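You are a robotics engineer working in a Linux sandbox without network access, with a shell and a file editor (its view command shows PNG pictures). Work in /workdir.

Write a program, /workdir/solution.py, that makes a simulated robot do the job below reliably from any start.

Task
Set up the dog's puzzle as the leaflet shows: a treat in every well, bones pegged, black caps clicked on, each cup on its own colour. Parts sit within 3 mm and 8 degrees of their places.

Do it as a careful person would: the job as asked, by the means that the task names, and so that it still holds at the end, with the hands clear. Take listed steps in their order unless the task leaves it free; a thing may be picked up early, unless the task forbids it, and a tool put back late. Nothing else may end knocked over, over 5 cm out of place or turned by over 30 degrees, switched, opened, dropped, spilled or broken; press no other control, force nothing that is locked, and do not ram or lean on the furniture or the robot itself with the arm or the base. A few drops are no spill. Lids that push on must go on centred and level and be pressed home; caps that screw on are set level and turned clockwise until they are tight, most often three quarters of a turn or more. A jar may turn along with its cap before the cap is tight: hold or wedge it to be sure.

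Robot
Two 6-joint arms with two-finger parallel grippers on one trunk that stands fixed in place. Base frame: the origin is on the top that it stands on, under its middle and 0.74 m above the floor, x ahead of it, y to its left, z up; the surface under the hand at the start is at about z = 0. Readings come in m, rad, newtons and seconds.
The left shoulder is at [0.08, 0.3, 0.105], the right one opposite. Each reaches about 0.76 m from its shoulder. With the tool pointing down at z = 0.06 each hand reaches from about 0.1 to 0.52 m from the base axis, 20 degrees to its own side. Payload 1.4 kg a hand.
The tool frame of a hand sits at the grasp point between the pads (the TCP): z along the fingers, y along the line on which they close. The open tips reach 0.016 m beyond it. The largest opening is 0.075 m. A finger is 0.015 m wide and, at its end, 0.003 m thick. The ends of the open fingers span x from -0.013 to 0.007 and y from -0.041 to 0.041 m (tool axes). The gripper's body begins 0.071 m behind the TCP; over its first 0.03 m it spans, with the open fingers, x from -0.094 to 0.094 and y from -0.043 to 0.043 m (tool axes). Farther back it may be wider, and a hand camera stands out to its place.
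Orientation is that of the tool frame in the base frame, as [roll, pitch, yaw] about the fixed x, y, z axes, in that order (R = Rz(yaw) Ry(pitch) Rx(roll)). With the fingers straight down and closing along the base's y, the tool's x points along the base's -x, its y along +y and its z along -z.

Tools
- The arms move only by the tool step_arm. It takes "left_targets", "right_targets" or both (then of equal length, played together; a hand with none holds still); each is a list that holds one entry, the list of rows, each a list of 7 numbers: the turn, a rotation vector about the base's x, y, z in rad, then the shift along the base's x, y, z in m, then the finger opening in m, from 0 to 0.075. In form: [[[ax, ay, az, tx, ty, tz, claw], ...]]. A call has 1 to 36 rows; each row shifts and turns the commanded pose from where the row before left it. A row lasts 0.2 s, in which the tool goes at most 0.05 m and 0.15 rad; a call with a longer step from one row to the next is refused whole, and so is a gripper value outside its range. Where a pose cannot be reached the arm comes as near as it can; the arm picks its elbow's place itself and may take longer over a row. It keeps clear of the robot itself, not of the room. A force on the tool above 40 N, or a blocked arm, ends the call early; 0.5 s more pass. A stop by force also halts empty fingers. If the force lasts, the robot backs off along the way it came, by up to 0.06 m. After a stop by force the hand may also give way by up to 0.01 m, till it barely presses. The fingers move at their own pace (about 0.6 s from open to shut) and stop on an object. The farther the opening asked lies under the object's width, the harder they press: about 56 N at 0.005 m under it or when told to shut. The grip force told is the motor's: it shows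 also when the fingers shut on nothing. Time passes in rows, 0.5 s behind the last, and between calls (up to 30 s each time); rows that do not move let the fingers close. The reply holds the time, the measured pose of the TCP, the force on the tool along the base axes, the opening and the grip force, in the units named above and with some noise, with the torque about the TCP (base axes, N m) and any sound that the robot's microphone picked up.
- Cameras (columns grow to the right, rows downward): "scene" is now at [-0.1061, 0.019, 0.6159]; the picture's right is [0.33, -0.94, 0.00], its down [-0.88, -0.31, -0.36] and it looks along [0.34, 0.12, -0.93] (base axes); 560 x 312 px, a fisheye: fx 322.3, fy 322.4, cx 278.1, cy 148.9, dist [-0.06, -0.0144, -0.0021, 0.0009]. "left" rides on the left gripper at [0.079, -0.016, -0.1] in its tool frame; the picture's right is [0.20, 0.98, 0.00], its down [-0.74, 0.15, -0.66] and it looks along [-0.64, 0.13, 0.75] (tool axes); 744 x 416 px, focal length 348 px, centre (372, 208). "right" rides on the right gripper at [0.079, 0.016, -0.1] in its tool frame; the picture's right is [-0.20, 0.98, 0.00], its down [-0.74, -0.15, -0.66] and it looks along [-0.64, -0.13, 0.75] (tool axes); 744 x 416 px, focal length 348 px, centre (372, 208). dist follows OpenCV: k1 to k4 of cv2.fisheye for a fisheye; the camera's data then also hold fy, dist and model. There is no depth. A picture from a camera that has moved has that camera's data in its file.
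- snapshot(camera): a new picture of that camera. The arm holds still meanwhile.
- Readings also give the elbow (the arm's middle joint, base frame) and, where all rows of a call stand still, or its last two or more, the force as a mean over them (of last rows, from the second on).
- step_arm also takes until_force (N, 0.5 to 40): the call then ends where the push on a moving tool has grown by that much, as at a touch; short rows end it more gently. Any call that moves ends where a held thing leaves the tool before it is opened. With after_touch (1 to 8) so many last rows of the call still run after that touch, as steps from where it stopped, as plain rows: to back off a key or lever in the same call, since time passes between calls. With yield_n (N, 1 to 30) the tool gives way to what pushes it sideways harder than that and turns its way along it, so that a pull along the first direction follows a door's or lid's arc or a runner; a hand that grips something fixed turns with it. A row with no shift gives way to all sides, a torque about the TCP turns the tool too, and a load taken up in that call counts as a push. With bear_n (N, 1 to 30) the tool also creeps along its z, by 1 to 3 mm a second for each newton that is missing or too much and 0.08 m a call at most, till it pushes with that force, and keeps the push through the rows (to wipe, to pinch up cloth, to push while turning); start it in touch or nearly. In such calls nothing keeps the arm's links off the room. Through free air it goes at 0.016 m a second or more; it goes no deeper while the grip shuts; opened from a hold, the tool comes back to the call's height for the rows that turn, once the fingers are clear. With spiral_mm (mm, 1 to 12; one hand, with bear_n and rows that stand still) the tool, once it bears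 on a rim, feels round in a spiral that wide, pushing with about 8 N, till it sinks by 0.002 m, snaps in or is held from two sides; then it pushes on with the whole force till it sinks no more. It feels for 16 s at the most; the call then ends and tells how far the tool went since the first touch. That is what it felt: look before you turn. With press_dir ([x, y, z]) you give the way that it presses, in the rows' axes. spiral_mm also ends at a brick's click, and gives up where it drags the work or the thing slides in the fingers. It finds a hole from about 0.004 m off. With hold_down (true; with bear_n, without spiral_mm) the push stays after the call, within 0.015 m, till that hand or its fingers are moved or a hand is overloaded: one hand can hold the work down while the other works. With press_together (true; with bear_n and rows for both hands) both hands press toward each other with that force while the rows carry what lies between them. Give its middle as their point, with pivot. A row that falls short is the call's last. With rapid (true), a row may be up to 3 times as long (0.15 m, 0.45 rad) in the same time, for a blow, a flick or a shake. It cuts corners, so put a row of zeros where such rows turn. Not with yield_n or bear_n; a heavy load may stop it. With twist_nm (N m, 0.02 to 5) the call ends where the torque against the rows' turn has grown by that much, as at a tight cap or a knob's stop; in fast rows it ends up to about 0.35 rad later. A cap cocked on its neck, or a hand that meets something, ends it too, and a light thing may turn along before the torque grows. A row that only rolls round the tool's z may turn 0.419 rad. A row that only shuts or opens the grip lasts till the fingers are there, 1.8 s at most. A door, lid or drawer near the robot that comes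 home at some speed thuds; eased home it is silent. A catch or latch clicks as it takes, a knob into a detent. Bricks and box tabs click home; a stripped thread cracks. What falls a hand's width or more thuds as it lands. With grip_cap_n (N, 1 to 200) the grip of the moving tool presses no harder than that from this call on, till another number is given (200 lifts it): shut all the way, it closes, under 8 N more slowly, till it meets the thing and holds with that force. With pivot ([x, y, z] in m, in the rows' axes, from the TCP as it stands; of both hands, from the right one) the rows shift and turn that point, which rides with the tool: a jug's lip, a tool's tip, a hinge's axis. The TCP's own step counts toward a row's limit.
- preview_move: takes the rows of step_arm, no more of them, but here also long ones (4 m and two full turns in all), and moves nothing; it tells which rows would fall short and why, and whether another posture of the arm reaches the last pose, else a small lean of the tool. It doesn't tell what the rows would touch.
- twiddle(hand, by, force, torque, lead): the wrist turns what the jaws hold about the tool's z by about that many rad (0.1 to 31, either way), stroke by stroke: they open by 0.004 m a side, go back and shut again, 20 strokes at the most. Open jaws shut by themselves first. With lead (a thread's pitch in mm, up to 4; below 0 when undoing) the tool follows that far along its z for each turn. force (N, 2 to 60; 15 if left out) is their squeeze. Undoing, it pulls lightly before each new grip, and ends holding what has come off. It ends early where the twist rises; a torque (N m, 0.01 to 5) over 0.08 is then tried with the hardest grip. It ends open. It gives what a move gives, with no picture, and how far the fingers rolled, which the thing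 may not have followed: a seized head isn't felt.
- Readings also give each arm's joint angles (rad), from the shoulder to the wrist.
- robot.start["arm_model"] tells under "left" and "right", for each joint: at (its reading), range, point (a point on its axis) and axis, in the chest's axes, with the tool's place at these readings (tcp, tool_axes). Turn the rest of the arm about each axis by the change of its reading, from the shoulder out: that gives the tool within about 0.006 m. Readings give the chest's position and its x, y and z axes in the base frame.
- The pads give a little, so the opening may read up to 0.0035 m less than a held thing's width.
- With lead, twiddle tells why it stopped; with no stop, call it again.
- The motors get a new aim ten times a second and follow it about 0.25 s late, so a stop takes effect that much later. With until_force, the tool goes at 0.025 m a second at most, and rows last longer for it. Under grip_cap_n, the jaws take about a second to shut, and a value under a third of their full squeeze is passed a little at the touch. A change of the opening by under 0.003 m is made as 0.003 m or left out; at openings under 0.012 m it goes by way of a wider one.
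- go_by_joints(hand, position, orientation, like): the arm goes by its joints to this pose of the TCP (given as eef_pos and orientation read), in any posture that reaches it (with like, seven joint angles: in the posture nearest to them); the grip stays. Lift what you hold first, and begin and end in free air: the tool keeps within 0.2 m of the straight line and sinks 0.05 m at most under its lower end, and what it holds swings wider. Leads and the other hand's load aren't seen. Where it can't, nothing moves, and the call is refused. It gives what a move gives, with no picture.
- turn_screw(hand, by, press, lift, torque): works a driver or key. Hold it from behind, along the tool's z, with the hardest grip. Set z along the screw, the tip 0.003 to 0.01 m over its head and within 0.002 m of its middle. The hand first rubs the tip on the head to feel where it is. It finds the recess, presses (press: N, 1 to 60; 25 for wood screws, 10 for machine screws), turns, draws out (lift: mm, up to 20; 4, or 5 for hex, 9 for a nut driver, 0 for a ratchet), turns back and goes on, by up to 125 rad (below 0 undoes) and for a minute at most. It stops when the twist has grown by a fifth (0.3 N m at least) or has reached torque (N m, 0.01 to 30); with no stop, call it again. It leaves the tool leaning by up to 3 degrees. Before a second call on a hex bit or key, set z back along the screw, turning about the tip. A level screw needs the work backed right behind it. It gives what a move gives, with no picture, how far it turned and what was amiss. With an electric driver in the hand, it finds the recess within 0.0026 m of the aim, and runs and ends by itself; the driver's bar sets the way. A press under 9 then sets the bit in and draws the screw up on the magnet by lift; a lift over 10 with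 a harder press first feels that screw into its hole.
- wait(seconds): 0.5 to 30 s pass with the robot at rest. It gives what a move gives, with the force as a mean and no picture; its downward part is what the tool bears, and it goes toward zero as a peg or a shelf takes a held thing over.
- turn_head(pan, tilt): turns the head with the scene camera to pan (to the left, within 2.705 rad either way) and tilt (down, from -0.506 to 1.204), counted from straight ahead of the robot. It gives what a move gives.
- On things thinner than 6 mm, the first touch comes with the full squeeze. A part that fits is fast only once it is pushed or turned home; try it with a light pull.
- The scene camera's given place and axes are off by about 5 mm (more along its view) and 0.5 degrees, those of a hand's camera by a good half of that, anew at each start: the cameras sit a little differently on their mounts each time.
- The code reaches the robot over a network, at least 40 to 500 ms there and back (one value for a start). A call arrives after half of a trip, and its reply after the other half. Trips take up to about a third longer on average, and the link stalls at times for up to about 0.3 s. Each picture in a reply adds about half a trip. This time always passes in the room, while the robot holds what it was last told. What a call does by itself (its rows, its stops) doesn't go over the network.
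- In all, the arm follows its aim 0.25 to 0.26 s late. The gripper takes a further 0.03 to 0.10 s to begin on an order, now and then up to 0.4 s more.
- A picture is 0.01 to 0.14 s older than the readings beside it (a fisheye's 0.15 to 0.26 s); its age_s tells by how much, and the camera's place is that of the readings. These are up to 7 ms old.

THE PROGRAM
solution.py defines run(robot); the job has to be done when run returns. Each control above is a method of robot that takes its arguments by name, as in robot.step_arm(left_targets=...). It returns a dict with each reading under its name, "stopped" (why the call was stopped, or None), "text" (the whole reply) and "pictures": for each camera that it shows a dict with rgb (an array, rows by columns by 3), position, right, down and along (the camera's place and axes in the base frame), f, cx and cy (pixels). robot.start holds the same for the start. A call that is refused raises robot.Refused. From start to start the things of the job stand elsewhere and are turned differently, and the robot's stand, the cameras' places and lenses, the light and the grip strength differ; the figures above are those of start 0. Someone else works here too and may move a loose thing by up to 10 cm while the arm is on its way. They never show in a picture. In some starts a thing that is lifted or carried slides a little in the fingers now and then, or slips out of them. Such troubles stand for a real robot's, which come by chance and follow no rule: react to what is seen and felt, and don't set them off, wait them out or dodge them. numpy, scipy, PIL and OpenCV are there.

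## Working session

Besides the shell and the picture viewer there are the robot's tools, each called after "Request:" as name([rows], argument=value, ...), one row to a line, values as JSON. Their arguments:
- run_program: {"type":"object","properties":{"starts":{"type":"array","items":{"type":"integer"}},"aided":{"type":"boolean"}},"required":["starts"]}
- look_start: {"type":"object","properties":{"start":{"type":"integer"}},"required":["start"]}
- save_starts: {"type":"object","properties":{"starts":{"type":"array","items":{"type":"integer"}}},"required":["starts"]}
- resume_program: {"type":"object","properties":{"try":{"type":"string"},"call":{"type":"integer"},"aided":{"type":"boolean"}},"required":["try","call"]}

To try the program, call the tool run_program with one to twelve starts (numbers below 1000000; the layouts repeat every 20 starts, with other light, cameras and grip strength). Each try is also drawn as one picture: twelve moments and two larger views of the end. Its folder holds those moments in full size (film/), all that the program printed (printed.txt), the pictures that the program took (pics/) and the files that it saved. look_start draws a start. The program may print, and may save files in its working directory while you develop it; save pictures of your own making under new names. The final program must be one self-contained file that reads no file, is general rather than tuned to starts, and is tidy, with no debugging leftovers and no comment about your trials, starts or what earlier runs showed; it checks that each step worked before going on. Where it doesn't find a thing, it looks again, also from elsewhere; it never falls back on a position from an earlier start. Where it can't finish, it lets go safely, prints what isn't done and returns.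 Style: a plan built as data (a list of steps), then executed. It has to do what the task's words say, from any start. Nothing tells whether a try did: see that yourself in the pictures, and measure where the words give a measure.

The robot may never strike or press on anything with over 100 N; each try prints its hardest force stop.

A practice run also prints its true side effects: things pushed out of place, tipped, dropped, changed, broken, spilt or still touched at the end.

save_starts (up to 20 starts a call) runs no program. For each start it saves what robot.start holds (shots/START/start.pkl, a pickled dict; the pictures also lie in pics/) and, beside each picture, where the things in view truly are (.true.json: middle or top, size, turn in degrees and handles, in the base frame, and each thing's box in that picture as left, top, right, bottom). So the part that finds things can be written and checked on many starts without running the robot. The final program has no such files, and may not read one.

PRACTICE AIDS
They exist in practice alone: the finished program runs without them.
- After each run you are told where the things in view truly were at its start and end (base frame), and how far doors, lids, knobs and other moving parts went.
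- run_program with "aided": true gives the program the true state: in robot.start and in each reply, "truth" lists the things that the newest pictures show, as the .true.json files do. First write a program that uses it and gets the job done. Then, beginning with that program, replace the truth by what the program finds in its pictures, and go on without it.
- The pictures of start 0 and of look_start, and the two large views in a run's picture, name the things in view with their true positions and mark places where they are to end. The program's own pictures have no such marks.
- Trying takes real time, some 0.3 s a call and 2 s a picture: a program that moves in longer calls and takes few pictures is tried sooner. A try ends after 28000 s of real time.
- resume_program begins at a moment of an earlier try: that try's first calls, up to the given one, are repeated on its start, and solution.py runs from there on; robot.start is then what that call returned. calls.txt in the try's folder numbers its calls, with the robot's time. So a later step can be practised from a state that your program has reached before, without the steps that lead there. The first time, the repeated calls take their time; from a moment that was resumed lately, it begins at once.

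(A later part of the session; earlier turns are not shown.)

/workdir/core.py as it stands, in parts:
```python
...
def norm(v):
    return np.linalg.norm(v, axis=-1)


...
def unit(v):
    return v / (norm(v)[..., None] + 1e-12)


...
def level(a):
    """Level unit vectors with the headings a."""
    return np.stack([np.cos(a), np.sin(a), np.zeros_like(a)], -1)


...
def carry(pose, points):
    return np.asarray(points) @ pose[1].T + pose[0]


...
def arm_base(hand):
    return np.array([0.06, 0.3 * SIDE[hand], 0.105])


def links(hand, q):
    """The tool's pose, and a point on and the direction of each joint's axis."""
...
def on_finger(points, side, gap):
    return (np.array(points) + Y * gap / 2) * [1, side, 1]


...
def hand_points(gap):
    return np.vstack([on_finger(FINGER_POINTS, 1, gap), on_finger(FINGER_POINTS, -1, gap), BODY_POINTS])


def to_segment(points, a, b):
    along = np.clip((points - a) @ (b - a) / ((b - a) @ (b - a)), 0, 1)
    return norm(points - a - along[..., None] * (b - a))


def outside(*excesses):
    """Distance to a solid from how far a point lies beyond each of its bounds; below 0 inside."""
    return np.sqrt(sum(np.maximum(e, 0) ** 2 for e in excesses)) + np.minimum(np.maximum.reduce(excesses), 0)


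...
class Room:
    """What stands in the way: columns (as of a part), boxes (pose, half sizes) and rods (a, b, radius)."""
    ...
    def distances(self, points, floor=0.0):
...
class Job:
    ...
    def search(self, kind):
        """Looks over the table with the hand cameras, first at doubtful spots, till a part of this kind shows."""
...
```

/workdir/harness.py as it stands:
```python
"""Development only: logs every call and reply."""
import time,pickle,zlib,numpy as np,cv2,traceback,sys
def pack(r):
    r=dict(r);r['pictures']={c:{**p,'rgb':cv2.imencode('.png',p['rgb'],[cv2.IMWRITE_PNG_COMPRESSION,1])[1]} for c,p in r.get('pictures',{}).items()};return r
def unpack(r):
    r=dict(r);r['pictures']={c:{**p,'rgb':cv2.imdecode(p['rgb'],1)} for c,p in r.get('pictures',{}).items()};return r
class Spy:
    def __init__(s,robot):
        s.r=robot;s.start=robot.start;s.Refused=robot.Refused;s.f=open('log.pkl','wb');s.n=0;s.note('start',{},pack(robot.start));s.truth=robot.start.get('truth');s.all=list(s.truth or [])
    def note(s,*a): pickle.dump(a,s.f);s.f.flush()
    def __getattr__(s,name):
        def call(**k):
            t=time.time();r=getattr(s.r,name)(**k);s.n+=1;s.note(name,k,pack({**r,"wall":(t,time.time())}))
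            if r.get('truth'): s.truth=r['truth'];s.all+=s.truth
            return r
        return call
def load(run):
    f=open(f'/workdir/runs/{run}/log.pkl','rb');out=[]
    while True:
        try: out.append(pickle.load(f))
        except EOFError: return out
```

Request:
run_program(starts=[0,2,6,7,9,11,12,13,15,16,18,19], aided=true)

```text
start 0: the program ran to its end; ended at 49 s after 54 calls; force stops 0; side effects: none; picture: runs/018_start0/film.png
truly, at the start (base frame, m): marrow treat middle [0.111, 0.127, 0.009], turned 135.0 degrees; marrow treat middle [0.168, 0.105, 0.013], turned -76.0 degrees; marrow treat middle [0.228, 0.188, 0.018], turned -128.0 degrees; marrow treat middle [0.28, 0.215, 0.018], turned 166.0 degrees; marrow treat middle [0.515, 0.297, 0.011], turned 96.0 degrees; marrow treat middle [0.289, 0.358, 0.018], turned -173.0 degrees; marrow treat middle [0.422, 0.375, 0.011], turned 178.0 degrees; marrow treat middle [0.29, 0.266, 0.018], turned -47.0 degrees; green puzzle cup middle [0.45, 0.17, 0.03], turned -90.0 degrees; red puzzle cup middle [0.381, 0.22, 0.03], turned 21.0 degrees; yellow puzzle cup middle [0.488, 0.018, 0.03], turned 1.0 degrees; purple puzzle cup middle [0.365, 0.371, 0.027], turned 114.0 degrees; bone paddle middle [0.455, -0.28, 0.021], turned -90.0 degrees; lock peg middle [0.426, -0.021, 0.028], turned 149.0 degrees; bone paddle middle [0.37, -0.28, 0.021], turned -90.0 degrees; lock peg middle [0.286, -0.375, 0.028], turned -60.0 degrees
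truly, at the end (base frame, m): marrow treat middle [0.111, 0.127, 0.009], turned 135.0 degrees; marrow treat middle [0.168, 0.105, 0.013], turned -76.0 degrees; marrow treat middle [0.228, 0.188, 0.018], turned -128.0 degrees; marrow treat middle [0.28, 0.215, 0.018], turned 166.0 degrees; marrow treat middle [0.515, 0.297, 0.011], turned 96.0 degrees; marrow treat middle [0.289, 0.358, 0.018], turned -173.0 degrees; marrow treat middle [0.422, 0.375, 0.011], turned 178.0 degrees; marrow treat middle [0.29, 0.266, 0.018], turned -47.0 degrees; green puzzle cup middle [0.45, 0.17, 0.03], turned -90.0 degrees; red puzzle cup middle [0.381, 0.22, 0.03], turned 21.0 degrees; yellow puzzle cup middle [0.488, 0.018, 0.03], turned 1.0 degrees; purple puzzle cup middle [0.365, 0.371, 0.027], turned 114.0 degrees; bone paddle middle [0.455, -0.28, 0.021], turned -90.0 degrees; lock peg middle [0.426, -0.021, 0.028], turned 149.0 degrees; bone paddle middle [0.37, -0.28, 0.021], turned -90.0 degrees; lock peg middle [0.286, -0.375, 0.028], turned -60.0 degrees
calls 54 cpu 6 MB 183

start 2: the program ran to its end; ended at 41 s after 54 calls; force stops 0; side effects: none; picture: runs/018_start2/film.png
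truly, at the start (base frame, m): marrow treat middle [0.217, 0.166, 0.018], turned 50.0 degrees; marrow treat middle [0.273, 0.27, 0.018], turned 30.0 degrees; marrow treat middle [0.085, 0.128, 0.009], turned 174.0 degrees; marrow treat middle [0.129, 0.092, 0.009], turned -11.0 degrees; marrow treat middle [0.362, 0.34, 0.018], turned 41.0 degrees; marrow treat middle [0.318, 0.256, 0.018], turned -63.0 degrees; marrow treat middle [0.308, 0.203, 0.018], turned 44.0 degrees; marrow treat middle [0.293, 0.144, 0.018], turned -90.0 degrees; green puzzle cup middle [0.419, 0.176, 0.03], turned 28.0 degrees; red puzzle cup middle [0.467, 0.359, 0.03], turned -20.0 degrees; yellow puzzle cup middle [0.473, -0.007, 0.03], turned -157.0 degrees; purple puzzle cup middle [0.376, 0.27, 0.03], turned -109.0 degrees; bone paddle middle [0.494, -0.313, 0.021], turned -17.0 degrees; lock peg middle [0.472, -0.227, 0.028], turned 64.0 degrees; bone paddle middle [0.37, -0.28, 0.021], turned -90.0 degrees; lock peg middle [0.313, -0.388, 0.028], turned 89.0 degrees
truly, at the end (base frame, m): marrow treat middle [0.217, 0.166, 0.018], turned 50.0 degrees; marrow treat middle [0.273, 0.27, 0.018], turned 30.0 degrees; marrow treat middle [0.085, 0.128, 0.009], turned 174.0 degrees; marrow treat middle [0.129, 0.092, 0.009], turned -11.0 degrees; marrow treat middle [0.362, 0.34, 0.018], turned 41.0 degrees; marrow treat middle [0.318, 0.256, 0.018], turned -63.0 degrees; marrow treat middle [0.308, 0.203, 0.018], turned 44.0 degrees; marrow treat middle [0.293, 0.144, 0.018], turned -90.0 degrees; green puzzle cup middle [0.419, 0.176, 0.03], turned 28.0 degrees; red puzzle cup middle [0.467, 0.359, 0.03], turned -20.0 degrees; yellow puzzle cup middle [0.473, -0.007, 0.03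], turned -157.0 degrees; purple puzzle cup middle [0.376, 0.27, 0.03], turned -109.0 degrees; bone paddle middle [0.494, -0.313, 0.021], turned -17.0 degrees; lock peg middle [0.472, -0.227, 0.028], turned 64.0 degrees; bone paddle middle [0.37, -0.28, 0.021], turned -90.0 degrees; lock peg middle [0.313, -0.388, 0.028], turned 89.0 degrees
calls 54 cpu 5 MB 182

start 6: the program ran to its end; ended at 51 s after 54 calls; force stops 0; side effects: none; picture: runs/018_start6/film.png
truly, at the start (base frame, m): marrow treat middle [0.239, 0.615, 0.018], turned -90.0 degrees; marrow treat middle [0.231, 0.448, 0.018], turned -90.0 degrees; marrow treat middle [0.383, 0.681, 0.011], turned -173.0 degrees; marrow treat middle [0.446, 0.679, 0.011], turned 0.0 degrees; marrow treat middle [0.319, 0.515, 0.018], turned 156.0 degrees; marrow treat middle [0.293, 0.444, 0.018], turned -90.0 degrees; green puzzle cup middle [0.442, 0.422, 0.03], turned 113.0 degrees; red puzzle cup middle [0.41, 0.552, 0.03], turned 158.0 degrees; yellow puzzle cup middle [0.455, 0.283, 0.03], turned 52.0 degrees; purple puzzle cup middle [0.487, 0.585, 0.03], turned -114.0 degrees; bone paddle middle [0.392, 0.034, 0.021], turned 4.0 degrees; lock peg middle [0.437, 0.139, 0.028], turned 174.0 degrees; bone paddle middle [0.344, -0.089, 0.021], turned 80.0 degrees; lock peg middle [0.284, 0.08, 0.028], turned 65.0 degrees; black post cap middle [0.118, 0.104, 0.009], turned 102.0 degrees; black post cap middle [0.087, 0.046, 0.009], turned -178.0 degrees
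truly, at the end (base frame, m): marrow treat middle [0.239, 0.615, 0.018], turned -90.0 degrees; marrow treat middle [0.159, 0.405, 0.011], turned 87.0 degrees; marrow treat middle [0.231, 0.448, 0.018], turned -90.0 degrees; marrow treat middle [0.383, 0.681, 0.011], turned -173.0 degrees; marrow treat middle [0.446, 0.679, 0.011], turned 0.0 degrees; marrow treat middle [0.319, 0.515, 0.018], turned 156.0 degrees; marrow treat middle [0.293, 0.444, 0.018], turned -90.0 degrees; green puzzle cup middle [0.442, 0.422, 0.03], turned 113.0 degrees; red puzzle cup middle [0.41, 0.552, 0.03], turned 158.0 degrees; yellow puzzle cup middle [0.455, 0.283, 0.03], turned 52.0 degrees; purple puzzle cup middle [0.487, 0.585, 0.03], turned -114.0 degrees; bone paddle middle [0.392, 0.034, 0.021], turned 4.0 degrees; lock peg middle [0.437, 0.139, 0.028], turned 174.0 degrees; bone paddle middle [0.344, -0.089, 0.021], turned 80.0 degrees; lock peg middle [0.284, 0.08, 0.028], turned 65.0 degrees; black post cap middle [0.118, 0.104, 0.009], turned 102.0 degrees
calls 54 cpu 4 MB 181

start 7: the program ran to its end; ended at 36 s after 54 calls; force stops 0; side effects: none; picture: runs/018_start7/film.png
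truly, at the start (base frame, m): marrow treat middle [0.262, 0.371, 0.013], turned 46.0 degrees; marrow treat middle [0.115, 0.108, 0.009], turned 61.0 degrees; marrow treat middle [0.236, 0.236, 0.018], turned 31.0 degrees; marrow treat middle [0.199, 0.142, 0.018], turned -15.0 degrees; marrow treat middle [0.331, 0.357, 0.018], turned -64.0 degrees; marrow treat middle [0.39, 0.318, 0.018], turned -64.0 degrees; marrow treat middle [0.364, 0.252, 0.018], turned -55.0 degrees; marrow treat middle [0.499, 0.253, 0.018], turned -175.0 degrees; green puzzle cup middle [0.492, 0.134, 0.03], turned 2.0 degrees; red puzzle cup middle [0.478, 0.338, 0.03], turned -99.0 degrees; yellow puzzle cup middle [0.408, 0.188, 0.03], turned 75.0 degrees; purple puzzle cup middle [0.388, 0.383, 0.025], turned -95.0 degrees; bone paddle middle [0.481, -0.333, 0.021], turned -144.0 degrees; lock peg middle [0.452, 0.029, 0.028], turned -161.0 degrees; bone paddle middle [0.307, -0.37, 0.021], turned -1.0 degrees; lock peg middle [0.319, -0.277, 0.028], turned -41.0 degrees
truly, at the end (base frame, m): marrow treat middle [0.262, 0.371, 0.013], turned 46.0 degrees; marrow treat middle [0.115, 0.108, 0.009], turned 61.0 degrees; marrow treat middle [0.236, 0.236, 0.018], turned 31.0 degrees; marrow treat middle [0.199, 0.142, 0.018], turned -15.0 degrees; marrow treat middle [0.331, 0.357, 0.018], turned -64.0 degrees; marrow treat middle [0.39, 0.318, 0.018], turned -64.0 degrees; marrow treat middle [0.364, 0.252, 0.018], turned -55.0 degrees; marrow treat middle [0.499, 0.253, 0.018], turned -175.0 degrees; green puzzle cup middle [0.492, 0.134, 0.03], turned 2.0 degrees; red puzzle cup middle [0.478, 0.338, 0.03], turned -99.0 degrees; yellow puzzle cup middle [0.408, 0.188, 0.03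], turned 75.0 degrees; purple puzzle cup middle [0.388, 0.383, 0.025], turned -95.0 degrees; bone paddle middle [0.481, -0.333, 0.021], turned -144.0 degrees; lock peg middle [0.452, 0.029, 0.028], turned -161.0 degrees; bone paddle middle [0.307, -0.37, 0.021], turned -1.0 degrees; lock peg middle [0.319, -0.277, 0.028], turned -41.0 degrees
calls 54 cpu 5 MB 182

start 9: the program ran to its end; ended at 47 s after 54 calls; force stops 0; side effects: none; picture: runs/018_start9/film.png
truly, at the start (base frame, m): marrow treat middle [0.277, 0.375, 0.011], turned 0.0 degrees; marrow treat middle [0.232, 0.301, 0.018], turned 118.0 degrees; marrow treat middle [0.205, 0.189, 0.018], turned -25.0 degrees; marrow treat middle [0.184, 0.108, 0.018], turned -107.0 degrees; marrow treat middle [0.371, 0.305, 0.018], turned -134.0 degrees; marrow treat middle [0.292, 0.261, 0.018], turned -90.0 degrees; marrow treat middle [0.341, 0.255, 0.018], turned 29.0 degrees; marrow treat middle [0.335, 0.358, 0.018], turned 9.0 degrees; green puzzle cup middle [0.483, 0.108, 0.03], turned 23.0 degrees; red puzzle cup middle [0.464, 0.223, 0.03], turned 115.0 degrees; yellow puzzle cup middle [0.319, 0.159, 0.03], turned 123.0 degrees; purple puzzle cup middle [0.441, 0.307, 0.03], turned -4.0 degrees; bone paddle middle [0.455, -0.28, 0.021], turned -90.0 degrees; lock peg middle [0.476, 0.02, 0.028], turned -62.0 degrees; bone paddle middle [0.37, -0.28, 0.021], turned -90.0 degrees; lock peg middle [0.291, -0.372, 0.028], turned 26.0 degrees
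truly, at the end (base frame, m): marrow treat middle [0.277, 0.375, 0.011], turned 0.0 degrees; marrow treat middle [0.232, 0.301, 0.018], turned 118.0 degrees; marrow treat middle [0.205, 0.189, 0.018], turned -25.0 degrees; marrow treat middle [0.184, 0.108, 0.018], turned -107.0 degrees; marrow treat middle [0.371, 0.305, 0.018], turned -134.0 degrees; marrow treat middle [0.292, 0.261, 0.018], turned -90.0 degrees; marrow treat middle [0.341, 0.255, 0.018], turned 29.0 degrees; marrow treat middle [0.335, 0.358, 0.018], turned 9.0 degrees; green puzzle cup middle [0.483, 0.108, 0.03], turned 23.0 degrees; red puzzle cup middle [0.464, 0.223, 0.03], turned 115.0 degrees; yellow puzzle cup middle [0.319, 0.159, 0.03], turned 123.0 degrees; purple puzzle cup middle [0.441, 0.307, 0.03], turned -4.0 degrees; bone paddle middle [0.455, -0.28, 0.021], turned -90.0 degrees; lock peg middle [0.476, 0.02, 0.028], turned -62.0 degrees; bone paddle middle [0.37, -0.28, 0.021], turned -90.0 degrees; lock peg middle [0.291, -0.372, 0.028], turned 26.0 degrees
calls 54 cpu 5 MB 182

start 11: the program ran to its end; ended at 44 s after 54 calls; force stops 0; side effects: none; picture: runs/018_start11/film.png
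truly, at the start (base frame, m): marrow treat middle [0.266, -0.028, 0.018], turned -170.0 degrees; marrow treat middle [0.181, -0.009, 0.018], turned 125.0 degrees; marrow treat middle [0.095, -0.081, 0.009], turned -147.0 degrees; marrow treat middle [0.148, -0.061, 0.009], turned -170.0 degrees; marrow treat middle [0.4, -0.01, 0.018], turned -117.0 degrees; marrow treat middle [0.415, 0.175, 0.011], turned -1.0 degrees; marrow treat middle [0.345, 0.121, 0.018], turned 135.0 degrees; marrow treat middle [0.285, 0.124, 0.018], turned 24.0 degrees; green puzzle cup middle [0.438, -0.334, 0.03], turned -12.0 degrees; red puzzle cup middle [0.402, 0.11, 0.03], turned -4.0 degrees; yellow puzzle cup middle [0.453, -0.252, 0.03], turned 71.0 degrees; purple puzzle cup middle [0.514, 0.066, 0.027], turned 21.0 degrees; bone paddle middle [0.455, -0.48, 0.021], turned -90.0 degrees; lock peg middle [0.305, -0.43, 0.028], turned -90.0 degrees; bone paddle middle [0.37, -0.48, 0.021], turned -90.0 degrees; lock peg middle [0.387, -0.588, 0.028], turned -42.0 degrees
truly, at the end (base frame, m): marrow treat middle [0.266, -0.028, 0.018], turned -170.0 degrees; marrow treat middle [0.181, -0.009, 0.018], turned 125.0 degrees; marrow treat middle [0.095, -0.081, 0.009], turned -147.0 degrees; marrow treat middle [0.148, -0.061, 0.009], turned -170.0 degrees; marrow treat middle [0.4, -0.01, 0.018], turned -117.0 degrees; marrow treat middle [0.415, 0.175, 0.011], turned -1.0 degrees; marrow treat middle [0.345, 0.121, 0.018], turned 135.0 degrees; marrow treat middle [0.285, 0.124, 0.018], turned 24.0 degrees; green puzzle cup middle [0.438, -0.334, 0.03], turned -12.0 degrees; red puzzle cup middle [0.402, 0.11, 0.03], turned -4.0 degrees; yellow puzzle cup middle [0.453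, -0.252, 0.03], turned 71.0 degrees; purple puzzle cup middle [0.514, 0.066, 0.027], turned 21.0 degrees; bone paddle middle [0.455, -0.48, 0.021], turned -90.0 degrees; lock peg middle [0.305, -0.43, 0.028], turned -90.0 degrees; bone paddle middle [0.37, -0.48, 0.021], turned -90.0 degrees; lock peg middle [0.387, -0.588, 0.028], turned -42.0 degrees
calls 54 cpu 5 MB 181

start 12: the program ran to its end; ended at 46 s after 54 calls; force stops 0; side effects: none; picture: runs/018_start12/film.png
truly, at the start (base frame, m): marrow treat middle [0.235, 0.351, 0.018], turned 65.0 degrees; marrow treat middle [0.185, 0.187, 0.018], turned -32.0 degrees; marrow treat middle [0.272, 0.207, 0.018], turned -143.0 degrees; marrow treat middle [0.181, 0.1, 0.018], turned -67.0 degrees; marrow treat middle [0.314, 0.277, 0.018], turned 127.0 degrees; marrow treat middle [0.408, 0.31, 0.018], turned 13.0 degrees; marrow treat middle [0.446, 0.239, 0.018], turned 28.0 degrees; marrow treat middle [0.301, 0.355, 0.018], turned -36.0 degrees; green puzzle cup middle [0.475, 0.153, 0.03], turned -173.0 degrees; red puzzle cup middle [0.358, 0.218, 0.03], turned -144.0 degrees; yellow puzzle cup middle [0.47, -0.009, 0.03], turned 49.0 degrees; purple puzzle cup middle [0.488, 0.327, 0.03], turned -137.0 degrees; bone paddle middle [0.47, -0.262, 0.021], turned -93.0 degrees; lock peg middle [0.45, -0.107, 0.028], turned -171.0 degrees; bone paddle middle [0.37, -0.28, 0.021], turned -90.0 degrees; lock peg middle [0.305, -0.29, 0.028], turned -90.0 degrees
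truly, at the end (base frame, m): marrow treat middle [0.235, 0.351, 0.018], turned 65.0 degrees; marrow treat middle [0.185, 0.187, 0.018], turned -32.0 degrees; marrow treat middle [0.272, 0.207, 0.018], turned -143.0 degrees; marrow treat middle [0.181, 0.1, 0.018], turned -67.0 degrees; marrow treat middle [0.314, 0.277, 0.018], turned 127.0 degrees; marrow treat middle [0.408, 0.31, 0.018], turned 13.0 degrees; marrow treat middle [0.446, 0.239, 0.018], turned 28.0 degrees; marrow treat middle [0.301, 0.355, 0.018], turned -36.0 degrees; green puzzle cup middle [0.475, 0.153, 0.03], turned -173.0 degrees; red puzzle cup middle [0.358, 0.218, 0.03], turned -144.0 degrees; yellow puzzle cup middle [0.47, -0.009, 0.03], turned 49.0 degrees; purple puzzle cup middle [0.488, 0.327, 0.03], turned -137.0 degrees; bone paddle middle [0.47, -0.262, 0.021], turned -93.0 degrees; lock peg middle [0.45, -0.107, 0.028], turned -171.0 degrees; bone paddle middle [0.37, -0.28, 0.021], turned -90.0 degrees; lock peg middle [0.305, -0.29, 0.028], turned -90.0 degrees
calls 54 cpu 5 MB 181

start 13: the program ran to its end; ended at 44 s after 54 calls; force stops 0; side effects: none; picture: runs/018_start13/film.png
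truly, at the start (base frame, m): marrow treat middle [0.183, 0.131, 0.011], turned -2.0 degrees; marrow treat middle [0.16, -0.114, 0.018], turned 168.0 degrees; marrow treat middle [0.218, 0.066, 0.018], turned 42.0 degrees; marrow treat middle [0.077, -0.124, 0.009], turned 88.0 degrees; marrow treat middle [0.467, -0.035, 0.011], turned 89.0 degrees; marrow treat middle [0.3, -0.055, 0.018], turned -75.0 degrees; marrow treat middle [0.248, -0.075, 0.018], turned -33.0 degrees; marrow treat middle [0.35, -0.056, 0.018], turned -148.0 degrees; green puzzle cup middle [0.421, -0.165, 0.03], turned 113.0 degrees; red puzzle cup middle [0.448, 0.077, 0.03], turned -26.0 degrees; yellow puzzle cup middle [0.398, -0.335, 0.03], turned 49.0 degrees; purple puzzle cup middle [0.349, 0.079, 0.03], turned 13.0 degrees; bone paddle middle [0.436, -0.621, 0.021], turned -86.0 degrees; lock peg middle [0.389, -0.273, 0.028], turned 166.0 degrees; bone paddle middle [0.32, -0.53, 0.021], turned -90.0 degrees; lock peg middle [0.253, -0.572, 0.028], turned -115.0 degrees
truly, at the end (base frame, m): marrow treat middle [0.183, 0.131, 0.011], turned -2.0 degrees; marrow treat middle [0.16, -0.114, 0.018], turned 168.0 degrees; marrow treat middle [0.218, 0.066, 0.018], turned 42.0 degrees; marrow treat middle [0.077, -0.124, 0.009], turned 88.0 degrees; marrow treat middle [0.467, -0.035, 0.011], turned 89.0 degrees; marrow treat middle [0.3, -0.055, 0.018], turned -75.0 degrees; marrow treat middle [0.248, -0.075, 0.018], turned -33.0 degrees; marrow treat middle [0.35, -0.056, 0.018], turned -148.0 degrees; green puzzle cup middle [0.421, -0.165, 0.03], turned 113.0 degrees; red puzzle cup middle [0.448, 0.077, 0.03], turned -26.0 degrees; yellow puzzle cup middle [0.398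, -0.335, 0.03], turned 49.0 degrees; purple puzzle cup middle [0.349, 0.079, 0.03], turned 13.0 degrees; bone paddle middle [0.436, -0.621, 0.021], turned -86.0 degrees; lock peg middle [0.389, -0.273, 0.028], turned 166.0 degrees; bone paddle middle [0.32, -0.53, 0.021], turned -90.0 degrees; lock peg middle [0.253, -0.572, 0.028], turned -115.0 degrees
calls 54 cpu 5 MB 181

start 15: the program ran to its end; ended at 56 s after 54 calls; force stops 0; side effects: none; picture: runs/018_start15/film.png
truly, at the start (base frame, m): marrow treat middle [0.209, 0.1, 0.018], turned 8.0 degrees; marrow treat middle [0.114, -0.132, 0.011], turned -91.0 degrees; marrow treat middle [0.026, -0.113, 0.009], turned -7.0 degrees; marrow treat middle [0.19, 0.008, 0.018], turned -103.0 degrees; marrow treat middle [0.294, 0.098, 0.018], turned -89.0 degrees; marrow treat middle [0.275, -0.027, 0.018], turned -57.0 degrees; marrow treat middle [0.352, 0.126, 0.011], turned -3.0 degrees; marrow treat middle [0.246, 0.084, 0.018], turned 180.0 degrees; green puzzle cup middle [0.35, -0.067, 0.03], turned -46.0 degrees; red puzzle cup middle [0.325, 0.032, 0.03], turned 97.0 degrees; yellow puzzle cup middle [0.425, -0.283, 0.03], turned -38.0 degrees; purple puzzle cup middle [0.398, 0.054, 0.03], turned -45.0 degrees; bone paddle middle [0.435, -0.619, 0.021], turned 170.0 degrees; lock peg middle [0.37, -0.452, 0.028], turned 27.0 degrees; bone paddle middle [0.268, -0.626, 0.021], turned 92.0 degrees; lock peg middle [0.342, -0.583, 0.028], turned 58.0 degrees
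truly, at the end (base frame, m): marrow treat middle [0.209, 0.1, 0.018], turned 8.0 degrees; marrow treat middle [0.114, -0.132, 0.011], turned -91.0 degrees; marrow treat middle [0.026, -0.113, 0.009], turned -7.0 degrees; marrow treat middle [0.19, 0.008, 0.018], turned -103.0 degrees; marrow treat middle [0.294, 0.098, 0.018], turned -89.0 degrees; marrow treat middle [0.275, -0.027, 0.018], turned -57.0 degrees; marrow treat middle [0.352, 0.126, 0.011], turned -3.0 degrees; marrow treat middle [0.246, 0.084, 0.018], turned 180.0 degrees; green puzzle cup middle [0.35, -0.067, 0.03], turned -46.0 degrees; red puzzle cup middle [0.325, 0.032, 0.03], turned 97.0 degrees; yellow puzzle cup middle [0.425, -0.283, 0.03], turned -38.0 degrees; purple puzzle cup middle [0.398, 0.054, 0.03], turned -45.0 degrees; bone paddle middle [0.435, -0.619, 0.021], turned 170.0 degrees; lock peg middle [0.37, -0.452, 0.028], turned 27.0 degrees; bone paddle middle [0.268, -0.626, 0.021], turned 92.0 degrees; lock peg middle [0.342, -0.583, 0.028], turned 58.0 degrees
calls 54 cpu 6 MB 181

start 16: the program ran to its end; ended at 42 s after 54 calls; force stops 0; side effects: none; picture: runs/018_start16/film.png
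truly, at the start (base frame, m): marrow treat middle [0.099, 0.183, 0.009], turned 93.0 degrees; marrow treat middle [0.248, 0.254, 0.018], turned -134.0 degrees; marrow treat middle [0.053, 0.099, 0.009], turned 83.0 degrees; marrow treat middle [0.231, 0.148, 0.018], turned -90.0 degrees; marrow treat middle [0.368, 0.201, 0.018], turned -168.0 degrees; marrow treat middle [0.361, 0.334, 0.018], turned -90.0 degrees; marrow treat middle [0.298, 0.205, 0.018], turned -90.0 degrees; marrow treat middle [0.293, 0.144, 0.018], turned -90.0 degrees; green puzzle cup middle [0.484, 0.093, 0.03], turned -131.0 degrees; red puzzle cup middle [0.394, 0.266, 0.03], turned 24.0 degrees; yellow puzzle cup middle [0.465, -0.035, 0.03], turned 139.0 degrees; purple puzzle cup middle [0.48, 0.262, 0.03], turned -3.0 degrees; bone paddle middle [0.481, -0.314, 0.021], turned -170.0 degrees; lock peg middle [0.454, -0.234, 0.028], turned -74.0 degrees; bone paddle middle [0.37, -0.28, 0.021], turned -90.0 degrees; lock peg middle [0.308, -0.265, 0.028], turned -96.0 degrees
truly, at the end (base frame, m): marrow treat middle [0.099, 0.183, 0.009], turned 93.0 degrees; marrow treat middle [0.248, 0.254, 0.018], turned -134.0 degrees; marrow treat middle [0.053, 0.099, 0.009], turned 83.0 degrees; marrow treat middle [0.231, 0.148, 0.018], turned -90.0 degrees; marrow treat middle [0.368, 0.201, 0.018], turned -168.0 degrees; marrow treat middle [0.361, 0.334, 0.018], turned -90.0 degrees; marrow treat middle [0.298, 0.205, 0.018], turned -90.0 degrees; marrow treat middle [0.293, 0.144, 0.018], turned -90.0 degrees; green puzzle cup middle [0.484, 0.093, 0.03], turned -131.0 degrees; red puzzle cup middle [0.394, 0.266, 0.03], turned 24.0 degrees; yellow puzzle cup middle [0.465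, -0.035, 0.03], turned 139.0 degrees; purple puzzle cup middle [0.48, 0.262, 0.03], turned -3.0 degrees; bone paddle middle [0.481, -0.314, 0.021], turned -170.0 degrees; lock peg middle [0.454, -0.234, 0.028], turned -74.0 degrees; bone paddle middle [0.37, -0.28, 0.021], turned -90.0 degrees; lock peg middle [0.308, -0.265, 0.028], turned -96.0 degrees
calls 54 cpu 5 MB 183

start 18: the program ran to its end; ended at 51 s after 54 calls; force stops 0; side effects: none; picture: runs/018_start18/film.png
truly, at the start (base frame, m): marrow treat middle [0.25, 0.336, 0.018], turned -34.0 degrees; marrow treat middle [0.022, 0.128, 0.009], turned -18.0 degrees; marrow treat middle [0.183, 0.264, 0.018], turned 108.0 degrees; marrow treat middle [0.515, 0.31, 0.011], turned 91.0 degrees; marrow treat middle [0.451, 0.293, 0.018], turned -105.0 degrees; marrow treat middle [0.311, 0.352, 0.018], turned -94.0 degrees; marrow treat middle [0.467, 0.362, 0.018], turned 15.0 degrees; green puzzle cup middle [0.458, 0.207, 0.03], turned 47.0 degrees; red puzzle cup middle [0.452, 0.423, 0.03], turned 64.0 degrees; yellow puzzle cup middle [0.327, 0.259, 0.03], turned 133.0 degrees; purple puzzle cup middle [0.353, 0.453, 0.03], turned 64.0 degrees; bone paddle middle [0.455, -0.18, 0.021], turned -90.0 degrees; lock peg middle [0.448, 0.038, 0.028], turned 164.0 degrees; bone paddle middle [0.37, -0.18, 0.021], turned -90.0 degrees; lock peg middle [0.296, -0.242, 0.028], turned -134.0 degrees; black post cap middle [0.068, -0.079, 0.009], turned -26.0 degrees
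truly, at the end (base frame, m): marrow treat middle [0.25, 0.336, 0.018], turned -34.0 degrees; marrow treat middle [0.022, 0.128, 0.009], turned -18.0 degrees; marrow treat middle [0.267, 0.475, 0.011], turned 179.0 degrees; marrow treat middle [0.183, 0.264, 0.018], turned 108.0 degrees; marrow treat middle [0.515, 0.31, 0.011], turned 91.0 degrees; marrow treat middle [0.451, 0.293, 0.018], turned -105.0 degrees; marrow treat middle [0.311, 0.352, 0.018], turned -94.0 degrees; marrow treat middle [0.467, 0.362, 0.018], turned 15.0 degrees; green puzzle cup middle [0.458, 0.207, 0.03], turned 47.0 degrees; red puzzle cup middle [0.452, 0.423, 0.03], turned 64.0 degrees; yellow puzzle cup middle [0.327, 0.259, 0.03], turned 133.0 degrees; purple puzzle cup middle [0.353, 0.453, 0.03], turned 64.0 degrees; bone paddle middle [0.455, -0.18, 0.021], turned -90.0 degrees; lock peg middle [0.448, 0.038, 0.028], turned 164.0 degrees; bone paddle middle [0.37, -0.18, 0.021], turned -90.0 degrees; lock peg middle [0.296, -0.242, 0.028], turned -134.0 degrees
calls 54 cpu 6 MB 181

start 19: the program ran to its end; ended at 36 s after 54 calls; force stops 0; side effects: none; picture: runs/018_start19/film.png
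truly, at the start (base frame, m): marrow treat middle [0.094, 0.041, 0.009], turned -1.0 degrees; marrow treat middle [0.24, 0.295, 0.018], turned 67.0 degrees; marrow treat middle [0.25, 0.137, 0.018], turned -43.0 degrees; marrow treat middle [0.276, 0.2, 0.018], turned -64.0 degrees; marrow treat middle [0.358, 0.177, 0.018], turned -42.0 degrees; marrow treat middle [0.311, 0.327, 0.011], turned -2.0 degrees; marrow treat middle [0.335, 0.253, 0.018], turned -85.0 degrees; marrow treat middle [0.453, 0.17, 0.018], turned 115.0 degrees; green puzzle cup middle [0.45, 0.061, 0.03], turned 102.0 degrees; red puzzle cup middle [0.401, 0.324, 0.027], turned 133.0 degrees; yellow puzzle cup middle [0.349, 0.117, 0.03], turned 52.0 degrees; purple puzzle cup middle [0.513, 0.201, 0.027], turned -3.0 degrees; bone paddle middle [0.455, -0.33, 0.021], turned -90.0 degrees; lock peg middle [0.427, -0.205, 0.028], turned 156.0 degrees; bone paddle middle [0.37, -0.33, 0.021], turned -90.0 degrees; lock peg middle [0.412, -0.434, 0.028], turned 8.0 degrees
truly, at the end (base frame, m): marrow treat middle [0.094, 0.041, 0.009], turned -1.0 degrees; marrow treat middle [0.24, 0.295, 0.018], turned 67.0 degrees; marrow treat middle [0.25, 0.137, 0.018], turned -43.0 degrees; marrow treat middle [0.276, 0.2, 0.018], turned -64.0 degrees; marrow treat middle [0.358, 0.177, 0.018], turned -42.0 degrees; marrow treat middle [0.311, 0.327, 0.011], turned -2.0 degrees; marrow treat middle [0.335, 0.253, 0.018], turned -85.0 degrees; marrow treat middle [0.453, 0.17, 0.018], turned 115.0 degrees; green puzzle cup middle [0.45, 0.061, 0.03], turned 102.0 degrees; red puzzle cup middle [0.401, 0.324, 0.027], turned 133.0 degrees; yellow puzzle cup middle [0.349, 0.117, 0.03], turned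 52.0 degrees; purple puzzle cup middle [0.513, 0.201, 0.027], turned -3.0 degrees; bone paddle middle [0.455, -0.33, 0.021], turned -90.0 degrees; lock peg middle [0.427, -0.205, 0.028], turned 156.0 degrees; bone paddle middle [0.37, -0.33, 0.021], turned -90.0 degrees; lock peg middle [0.412, -0.434, 0.028], turned 8.0 degrees
calls 54 cpu 5 MB 182
```

```bash
cd /workdir; cat > pr.py <<'E'
from dev import *
import glob,re,collections
D=[d for f in sorted(glob.glob('runs/018*/probe.pkl')) for d in pickle.load(open(f,'rb')) if d]
if __name__=='__main__':
    print(len(D))
    for d in D[:6]: print(d[0],d[1],d[3][:600],'\n')
E
python3 pr.py
```

```text
540
left 0.075 left hand would fall short: row 26, 27, 28, 29, 30, 31, 32, 33, 34, 35 (row 26: the arm would meet the robot's body; short by 0.005 m and 0.0 rad; no clear posture reaches the last pose from here) 

right 0.075 right hand would fall short: row 29, 30, 31, 32, 33, 34, 35 (row 29: the arm would meet the robot's body; short by 0.005 m and 0.0 rad; no clear posture reaches the last pose from here) 

left 0.075 left hand would fall short: row 24, 25, 26, 27, 28, 29, 30, 31, 32, 33, 34, 35 (row 24: the arm would meet the robot's body; short by 0.003 m and 0.0 rad; no clear posture reaches the last pose from here) 

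right 0.075 right hand would fall short: row 31, 32, 33, 34, 35 (row 31: the arm would meet the robot's body; short by 0.004 m and 0.0 rad; no clear posture reaches the last pose from here; it does with the tool turned by [-0.227, 0.105, 0.087] rad about the base axes) 

left 0.075 left hand would fall short: row 25, 26, 27, 28, 29, 30, 31, 32, 33, 34, 35 (row 25: the arm would meet the robot's body; short by 0.003 m and 0.0 rad; no clear posture reaches the last pose from here; it does with the tool turned by [-0.105, 0.227, -0.052] rad about the base axes) 

left 0.075 left hand would fall short: row 27, 28, 29, 30, 31, 32, 33, 34, 35 (row 27: the arm would meet the robot's body; short by 0.004 m and 0.0 rad; no clear posture reaches the last pose from here; it does with the tool turned by [-0.175, 0.192, -0.017] rad about the base axes) 
```

```bash
cd /workdir; cat >> pr.py <<'E'
def boundary():
    out=[]
    for h,gap,path,text in D:
        m=re.search(r'\(row (\d+): ([^;]*);',text)
        if not m: out.append((h,gap,path[-1],'ok'));continue
        i=int(m[1])-1
        out.append((h,gap,(path[i]+path[i-1])/2,m[2] if i>12 else 'early '+m[2]))
    return out
def nearest(h,q,gap):
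    pose,j,_=links(h,q);P=hand_points(gap);own=carry(pose,P);s=SIDE[h]
    pr={'ownplate':Room(np.zeros((0,5)),[TRUNK.boxes[s<0]],[]),'otherplate':Room(np.zeros((0,5)),[TRUNK.boxes[s>0]],[]),'foot':Room(np.zeros((0,5)),[],TRUNK.rods[:1]),'mast':Room(np.zeros((0,5)),[],TRUNK.rods[1:2]),
        'owncol':Room(np.zeros((0,5)),[],[TRUNK.rods[2+(s<0)]]),'othercol':Room(np.zeros((0,5)),[],[TRUNK.rods[2+(s>0)]])}
    d={k:r.distances(own,floor=-1) for k,r in pr.items()};d['upper']=to_segment(own,j[1],j[2])-.047
    k=min(d,key=lambda k:d[k].min());i=d[k].argmin();return k,d[k][i],P[i],own[i]*[1,s,1]
if __name__=='__main__':
    B=boundary();print(collections.Counter(b[3] for b in B));G=collections.defaultdict(list)
    for h,gap,q,why in B:
        k,d,p,o=nearest(h,q,gap);part='finger' if p[2]>-.0705 and abs(p[0])<.06 and p[2]!=-.071 else 'camera' if p[0]>.05 else 'rail' if p[2]>-.11 else 'back'
        G[why[:34],k,part].append(d*1000)
    for k in sorted(G): print(k,len(G[k]),np.percentile(G[k],[0,25,50,75,100]))
E
sed -i 's/^    for d in D\[:6\].*$//' pr.py; python3 pr.py
```

```text
540
Counter({"the arm would meet the robot's body": 443, 'ok': 86, 'the arm would meet the other arm': 11})
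('ok', 'foot', 'finger') 1 [-2.8 -2.8 -2.8 -2.8 -2.8]
('ok', 'mast', 'back') 1 [-8.4 -8.4 -8.4 -8.4 -8.4]
('ok', 'mast', 'camera') 12 [-18.8 -14.6  -9.   -5.4  -2.6]
('ok', 'othercol', 'camera') 1 [-10.9 -10.9 -10.9 -10.9 -10.9]
('ok', 'ownplate', 'camera') 5 [-21.5 -13.9 -13.6  -5.9  -2.5]
('ok', 'ownplate', 'finger') 3 [-4.1 -3.3 -2.5 -2.3 -2.2]
('ok', 'ownplate', 'rail') 1 [-3.8 -3.8 -3.8 -3.8 -3.8]
('ok', 'upper', 'back') 1 [-3.1 -3.1 -3.1 -3.1 -3.1]
('ok', 'upper', 'camera') 46 [-28.3 -14.6  -7.4  -5.1  -2.1]
('ok', 'upper', 'rail') 15 [-22.3 -11.   -6.9  -3.9  -2.2]
('the arm would meet the other arm', 'othercol', 'camera') 4 [-0.7 -0.5  1.3  4.4  8.9]
('the arm would meet the other arm', 'othercol', 'rail') 3 [-4.9 -3.  -1.2 -0.1  1. ]
('the arm would meet the other arm', 'otherplate', 'finger') 4 [-2.8  3.8  6.9  8.2  9.6]
("the arm would meet the robot's bod", 'foot', 'finger') 23 [-4.6  2.6  4.4  7.5  8.4]
("the arm would meet the robot's bod", 'foot', 'rail') 4 [-3.5  2.7  4.8  6.   9.5]
("the arm would meet the robot's bod", 'mast', 'back') 4 [-17.1  -7.7  -4.5  -0.   13.4]
("the arm would meet the robot's bod", 'mast', 'camera') 16 [-14.1  -9.5  -6.   -3.7  32.2]
("the arm would meet the robot's bod", 'mast', 'finger') 5 [ 4.4  6.1  7.2  7.7 18. ]
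("the arm would meet the robot's bod", 'mast', 'rail') 23 [-7.9  2.7  7.7 10.5 13.8]
("the arm would meet the robot's bod", 'othercol', 'finger') 2 [1.5 1.7 1.8 1.9 2.1]
("the arm would meet the robot's bod", 'othercol', 'rail') 4 [-9.4 -6.9 -0.2  9.3 20.3]
("the arm would meet the robot's bod", 'otherplate', 'finger') 44 [-3.1  2.8  6.3  9.4 12.1]
("the arm would meet the robot's bod", 'otherplate', 'rail') 1 [11.4 11.4 11.4 11.4 11.4]
("the arm would meet the robot's bod", 'ownplate', 'camera') 1 [-2.1 -2.1 -2.1 -2.1 -2.1]
("the arm would meet the robot's bod", 'ownplate', 'finger') 145 [-7.5  0.4  3.6  5.8 15.8]
("the arm would meet the robot's bod", 'ownplate', 'rail') 4 [-1.7 12.1 17.6 19.  20.6]
("the arm would meet the robot's bod", 'upper', 'back') 2 [-20.6 -17.3 -14.  -10.7  -7.4]
("the arm would meet the robot's bod", 'upper', 'camera') 64 [-20.9  -4.5  -2.2   0.5   4.6]
("the arm would meet the robot's bod", 'upper', 'finger') 55 [-4.  -0.3  1.2  4.1 15.2]
("the arm would meet the robot's bod", 'upper', 'rail') 46 [-15.8  -4.5  -1.    3.2  12.5]
```

```bash
cd /workdir; cat > pr2.py <<'E'
from pr import *
from scipy.optimize import least_squares
B=boundary()
def body_points(p):
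    rail=[*product(np.linspace(-p['rx'],p['rf'],9),np.linspace(-p['ry'],p['ry'],7),[-p['rz']]),*product(np.linspace(-p['rx'],p['rf'],5),np.linspace(-p['ry'],p['ry'],5),[-.1])]
    cam=list(product((p['c0'],p['c1']),np.linspace(-p['cy'],p['cy'],5),np.linspace(-p['cz0'],-p['cz1'],3)))
    back=list(product((-p['b0'],-.03,p['b1']),(-.04,0,.04),(-.13,-.16,-.2)))
    return np.array(rail+cam+back)
P0=dict(rx=.094,rf=.01,ry=.06,rz=.071,c0=.062,c1=.096,cy=.032,cz0=.087,cz1=.122,b0=.09,b1=.03,cs=0.,
 px=.06,phx=.033,phy=.105,ph=.053,pm=.005,colr=.04,colh=.105,ur=.047,uo=0.,ul=0.,fr=.055,fh=.01,fm=0.,mr=.035,mx0=0.,mx1=-.128,shr=.04,shx=.0,shz=.0,fing=0.)
N=list(P0);pre=[]
for h,gap,q,why in B:
    pose,j,dirs=links(h,q);pre.append((h,pose,j,dirs,np.vstack([on_finger(FINGER_POINTS,s,gap) for s in(1,-1)]),why=='ok'))
def parts(p,h,pose,j,dirs,F,body):
    s=SIDE[h];body=body.copy();body[body[:,0]>.05,1]-=s*p['cs'];own=carry(pose,np.vstack([F,body]));x,y,z=own.T;d={}
    d['plate']=outside(abs(x-p['px'])-p['phx'],abs(abs(y)-.3)-p['phy'],z-p['ph'])-p['pm']
    d['col']=outside(np.hypot(x-.06,abs(y)-.3)-p['colr'],z-p['colh'])-p['pm']
    d['foot']=outside(np.hypot(x,y)-p['fr'],z-p['fh'])-p['pm']
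    d['mast']=to_segment(own,np.array([p['mx0'],0,.05]),np.array([p['mx1'],0,.5]))-p['mr']
    u=unit(j[2]-j[1]);f=np.cross(dirs[1],u);d['upper']=to_segment(own,j[1]+u*p['ul']+f*p['uo'],j[2]+f*p['uo'])-p['ur']
    c=j[1]+unit(j[1]-j[0])*p['shx']+Z*p['shz'];d['shoulder']=norm(own-c)-p['shr']
    b=arm_base('left' if s<0 else 'right');c=b+level(-s*2.35)*(.02+p['shx'])+Z*p['shz'];d['oshoulder']=norm(own-c)-p['shr']
    for k in d: d[k][:len(F)]-=p['fing']
    return d
def res(v,show=False):
    p=dict(zip(N,v));body=body_points(p);r=[];G=collections.defaultdict(list)
    for h,pose,j,dirs,F,ok in pre:
        d=parts(p,h,pose,j,dirs,F,body);k=min(d,key=lambda k:d[k].min());e=d[k].min()*1000;r.append(min(e,0) if ok else e)
        if show:
            i=d[k].argmin()-len(F);G[k,'finger' if i<0 else 'rail' if i<88 else 'cam' if i<118 else 'back'].append(r[-1])
    if show:
        for k in sorted(G): print(k,len(G[k]),np.percentile(G[k],[0,10,50,90,100]))
    return np.concatenate([r,(v-np.array(list(P0.values())))*60])
v=np.array(list(P0.values()))
for sc in (6,2): v=least_squares(res,v,loss='soft_l1',f_scale=sc,diff_step=None,x_scale=.005,max_nfev=25).x
res(v,True);print({k:round(x*1000,1) for k,x in zip(N,v.tolist())})
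E
time python3 pr2.py
```

```text
('col', 'rail') 1 [-0.1 -0.1 -0.1 -0.1 -0.1]
('foot', 'finger') 27 [-2.3 -1.2  0.   0.9  1.7]
('foot', 'rail') 8 [-2.9 -2.3  0.2  2.8  3.4]
('mast', 'back') 5 [-2.3 -1.6 -0.3  1.4  2.2]
('mast', 'cam') 25 [-4.9 -1.6  0.   2.6  4.5]
('mast', 'finger') 1 [-1.4 -1.4 -1.4 -1.4 -1.4]
('mast', 'rail') 21 [-7.  -5.5  0.5  3.7  5.4]
('oshoulder', 'cam') 4 [-2.2 -1.6  0.7  1.9  2. ]
('oshoulder', 'rail') 4 [-6.2 -5.3 -1.3 17.6 24.9]
('plate', 'cam') 10 [-0.6 -0.1  0.   0.8  1.2]
('plate', 'finger') 227 [-9.3 -4.5  0.   4.   6.9]
('plate', 'rail') 20 [-8.1 -2.3  0.   4.8  6.4]
('shoulder', 'back') 2 [-13.8 -13.1 -10.2  -7.3  -6.6]
('shoulder', 'cam') 18 [-2.6 -1.   0.   2.8  3.7]
('shoulder', 'rail') 2 [-2.2 -2.  -1.2 -0.5 -0.3]
('upper', 'back') 1 [-7.2 -7.2 -7.2 -7.2 -7.2]
('upper', 'cam') 72 [-5.5 -2.4  0.   2.3  5.5]
('upper', 'finger') 25 [-3.6 -3.   0.6  4.8  6.7]
('upper', 'rail') 67 [-8.7 -3.7  0.   3.7  6.7]
{'rx': 91.1, 'rf': -1.2, 'ry': 61.4, 'rz': 59.5, 'c0': 74.0, 'c1': 90.6, 'cy': 11.5, 'cz0': 105.3, 'cz1': 133.4, 'b0': 88.0, 'b1': -35.3, 'cs': 18.1, 'px': 60.1, 'phx': 42.6, 'phy': 111.4, 'ph': 63.6, 'pm': -3.2, 'colr': 33.1, 'colh': 105.4, 'ur': 34.3, 'uo': 19.1, 'ul': 6.7, 'fr': 56.1, 'fh': 55.8, 'fm': -0.0, 'mr': 30.1, 'mx0': 15.8, 'mx1': -192.3, 'shr': 47.8, 'shx': -7.2, 'shz': 24.5, 'fing': -1.4}
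real	1m45.924s
user	1m49.194s
sys	0m0.064s
```

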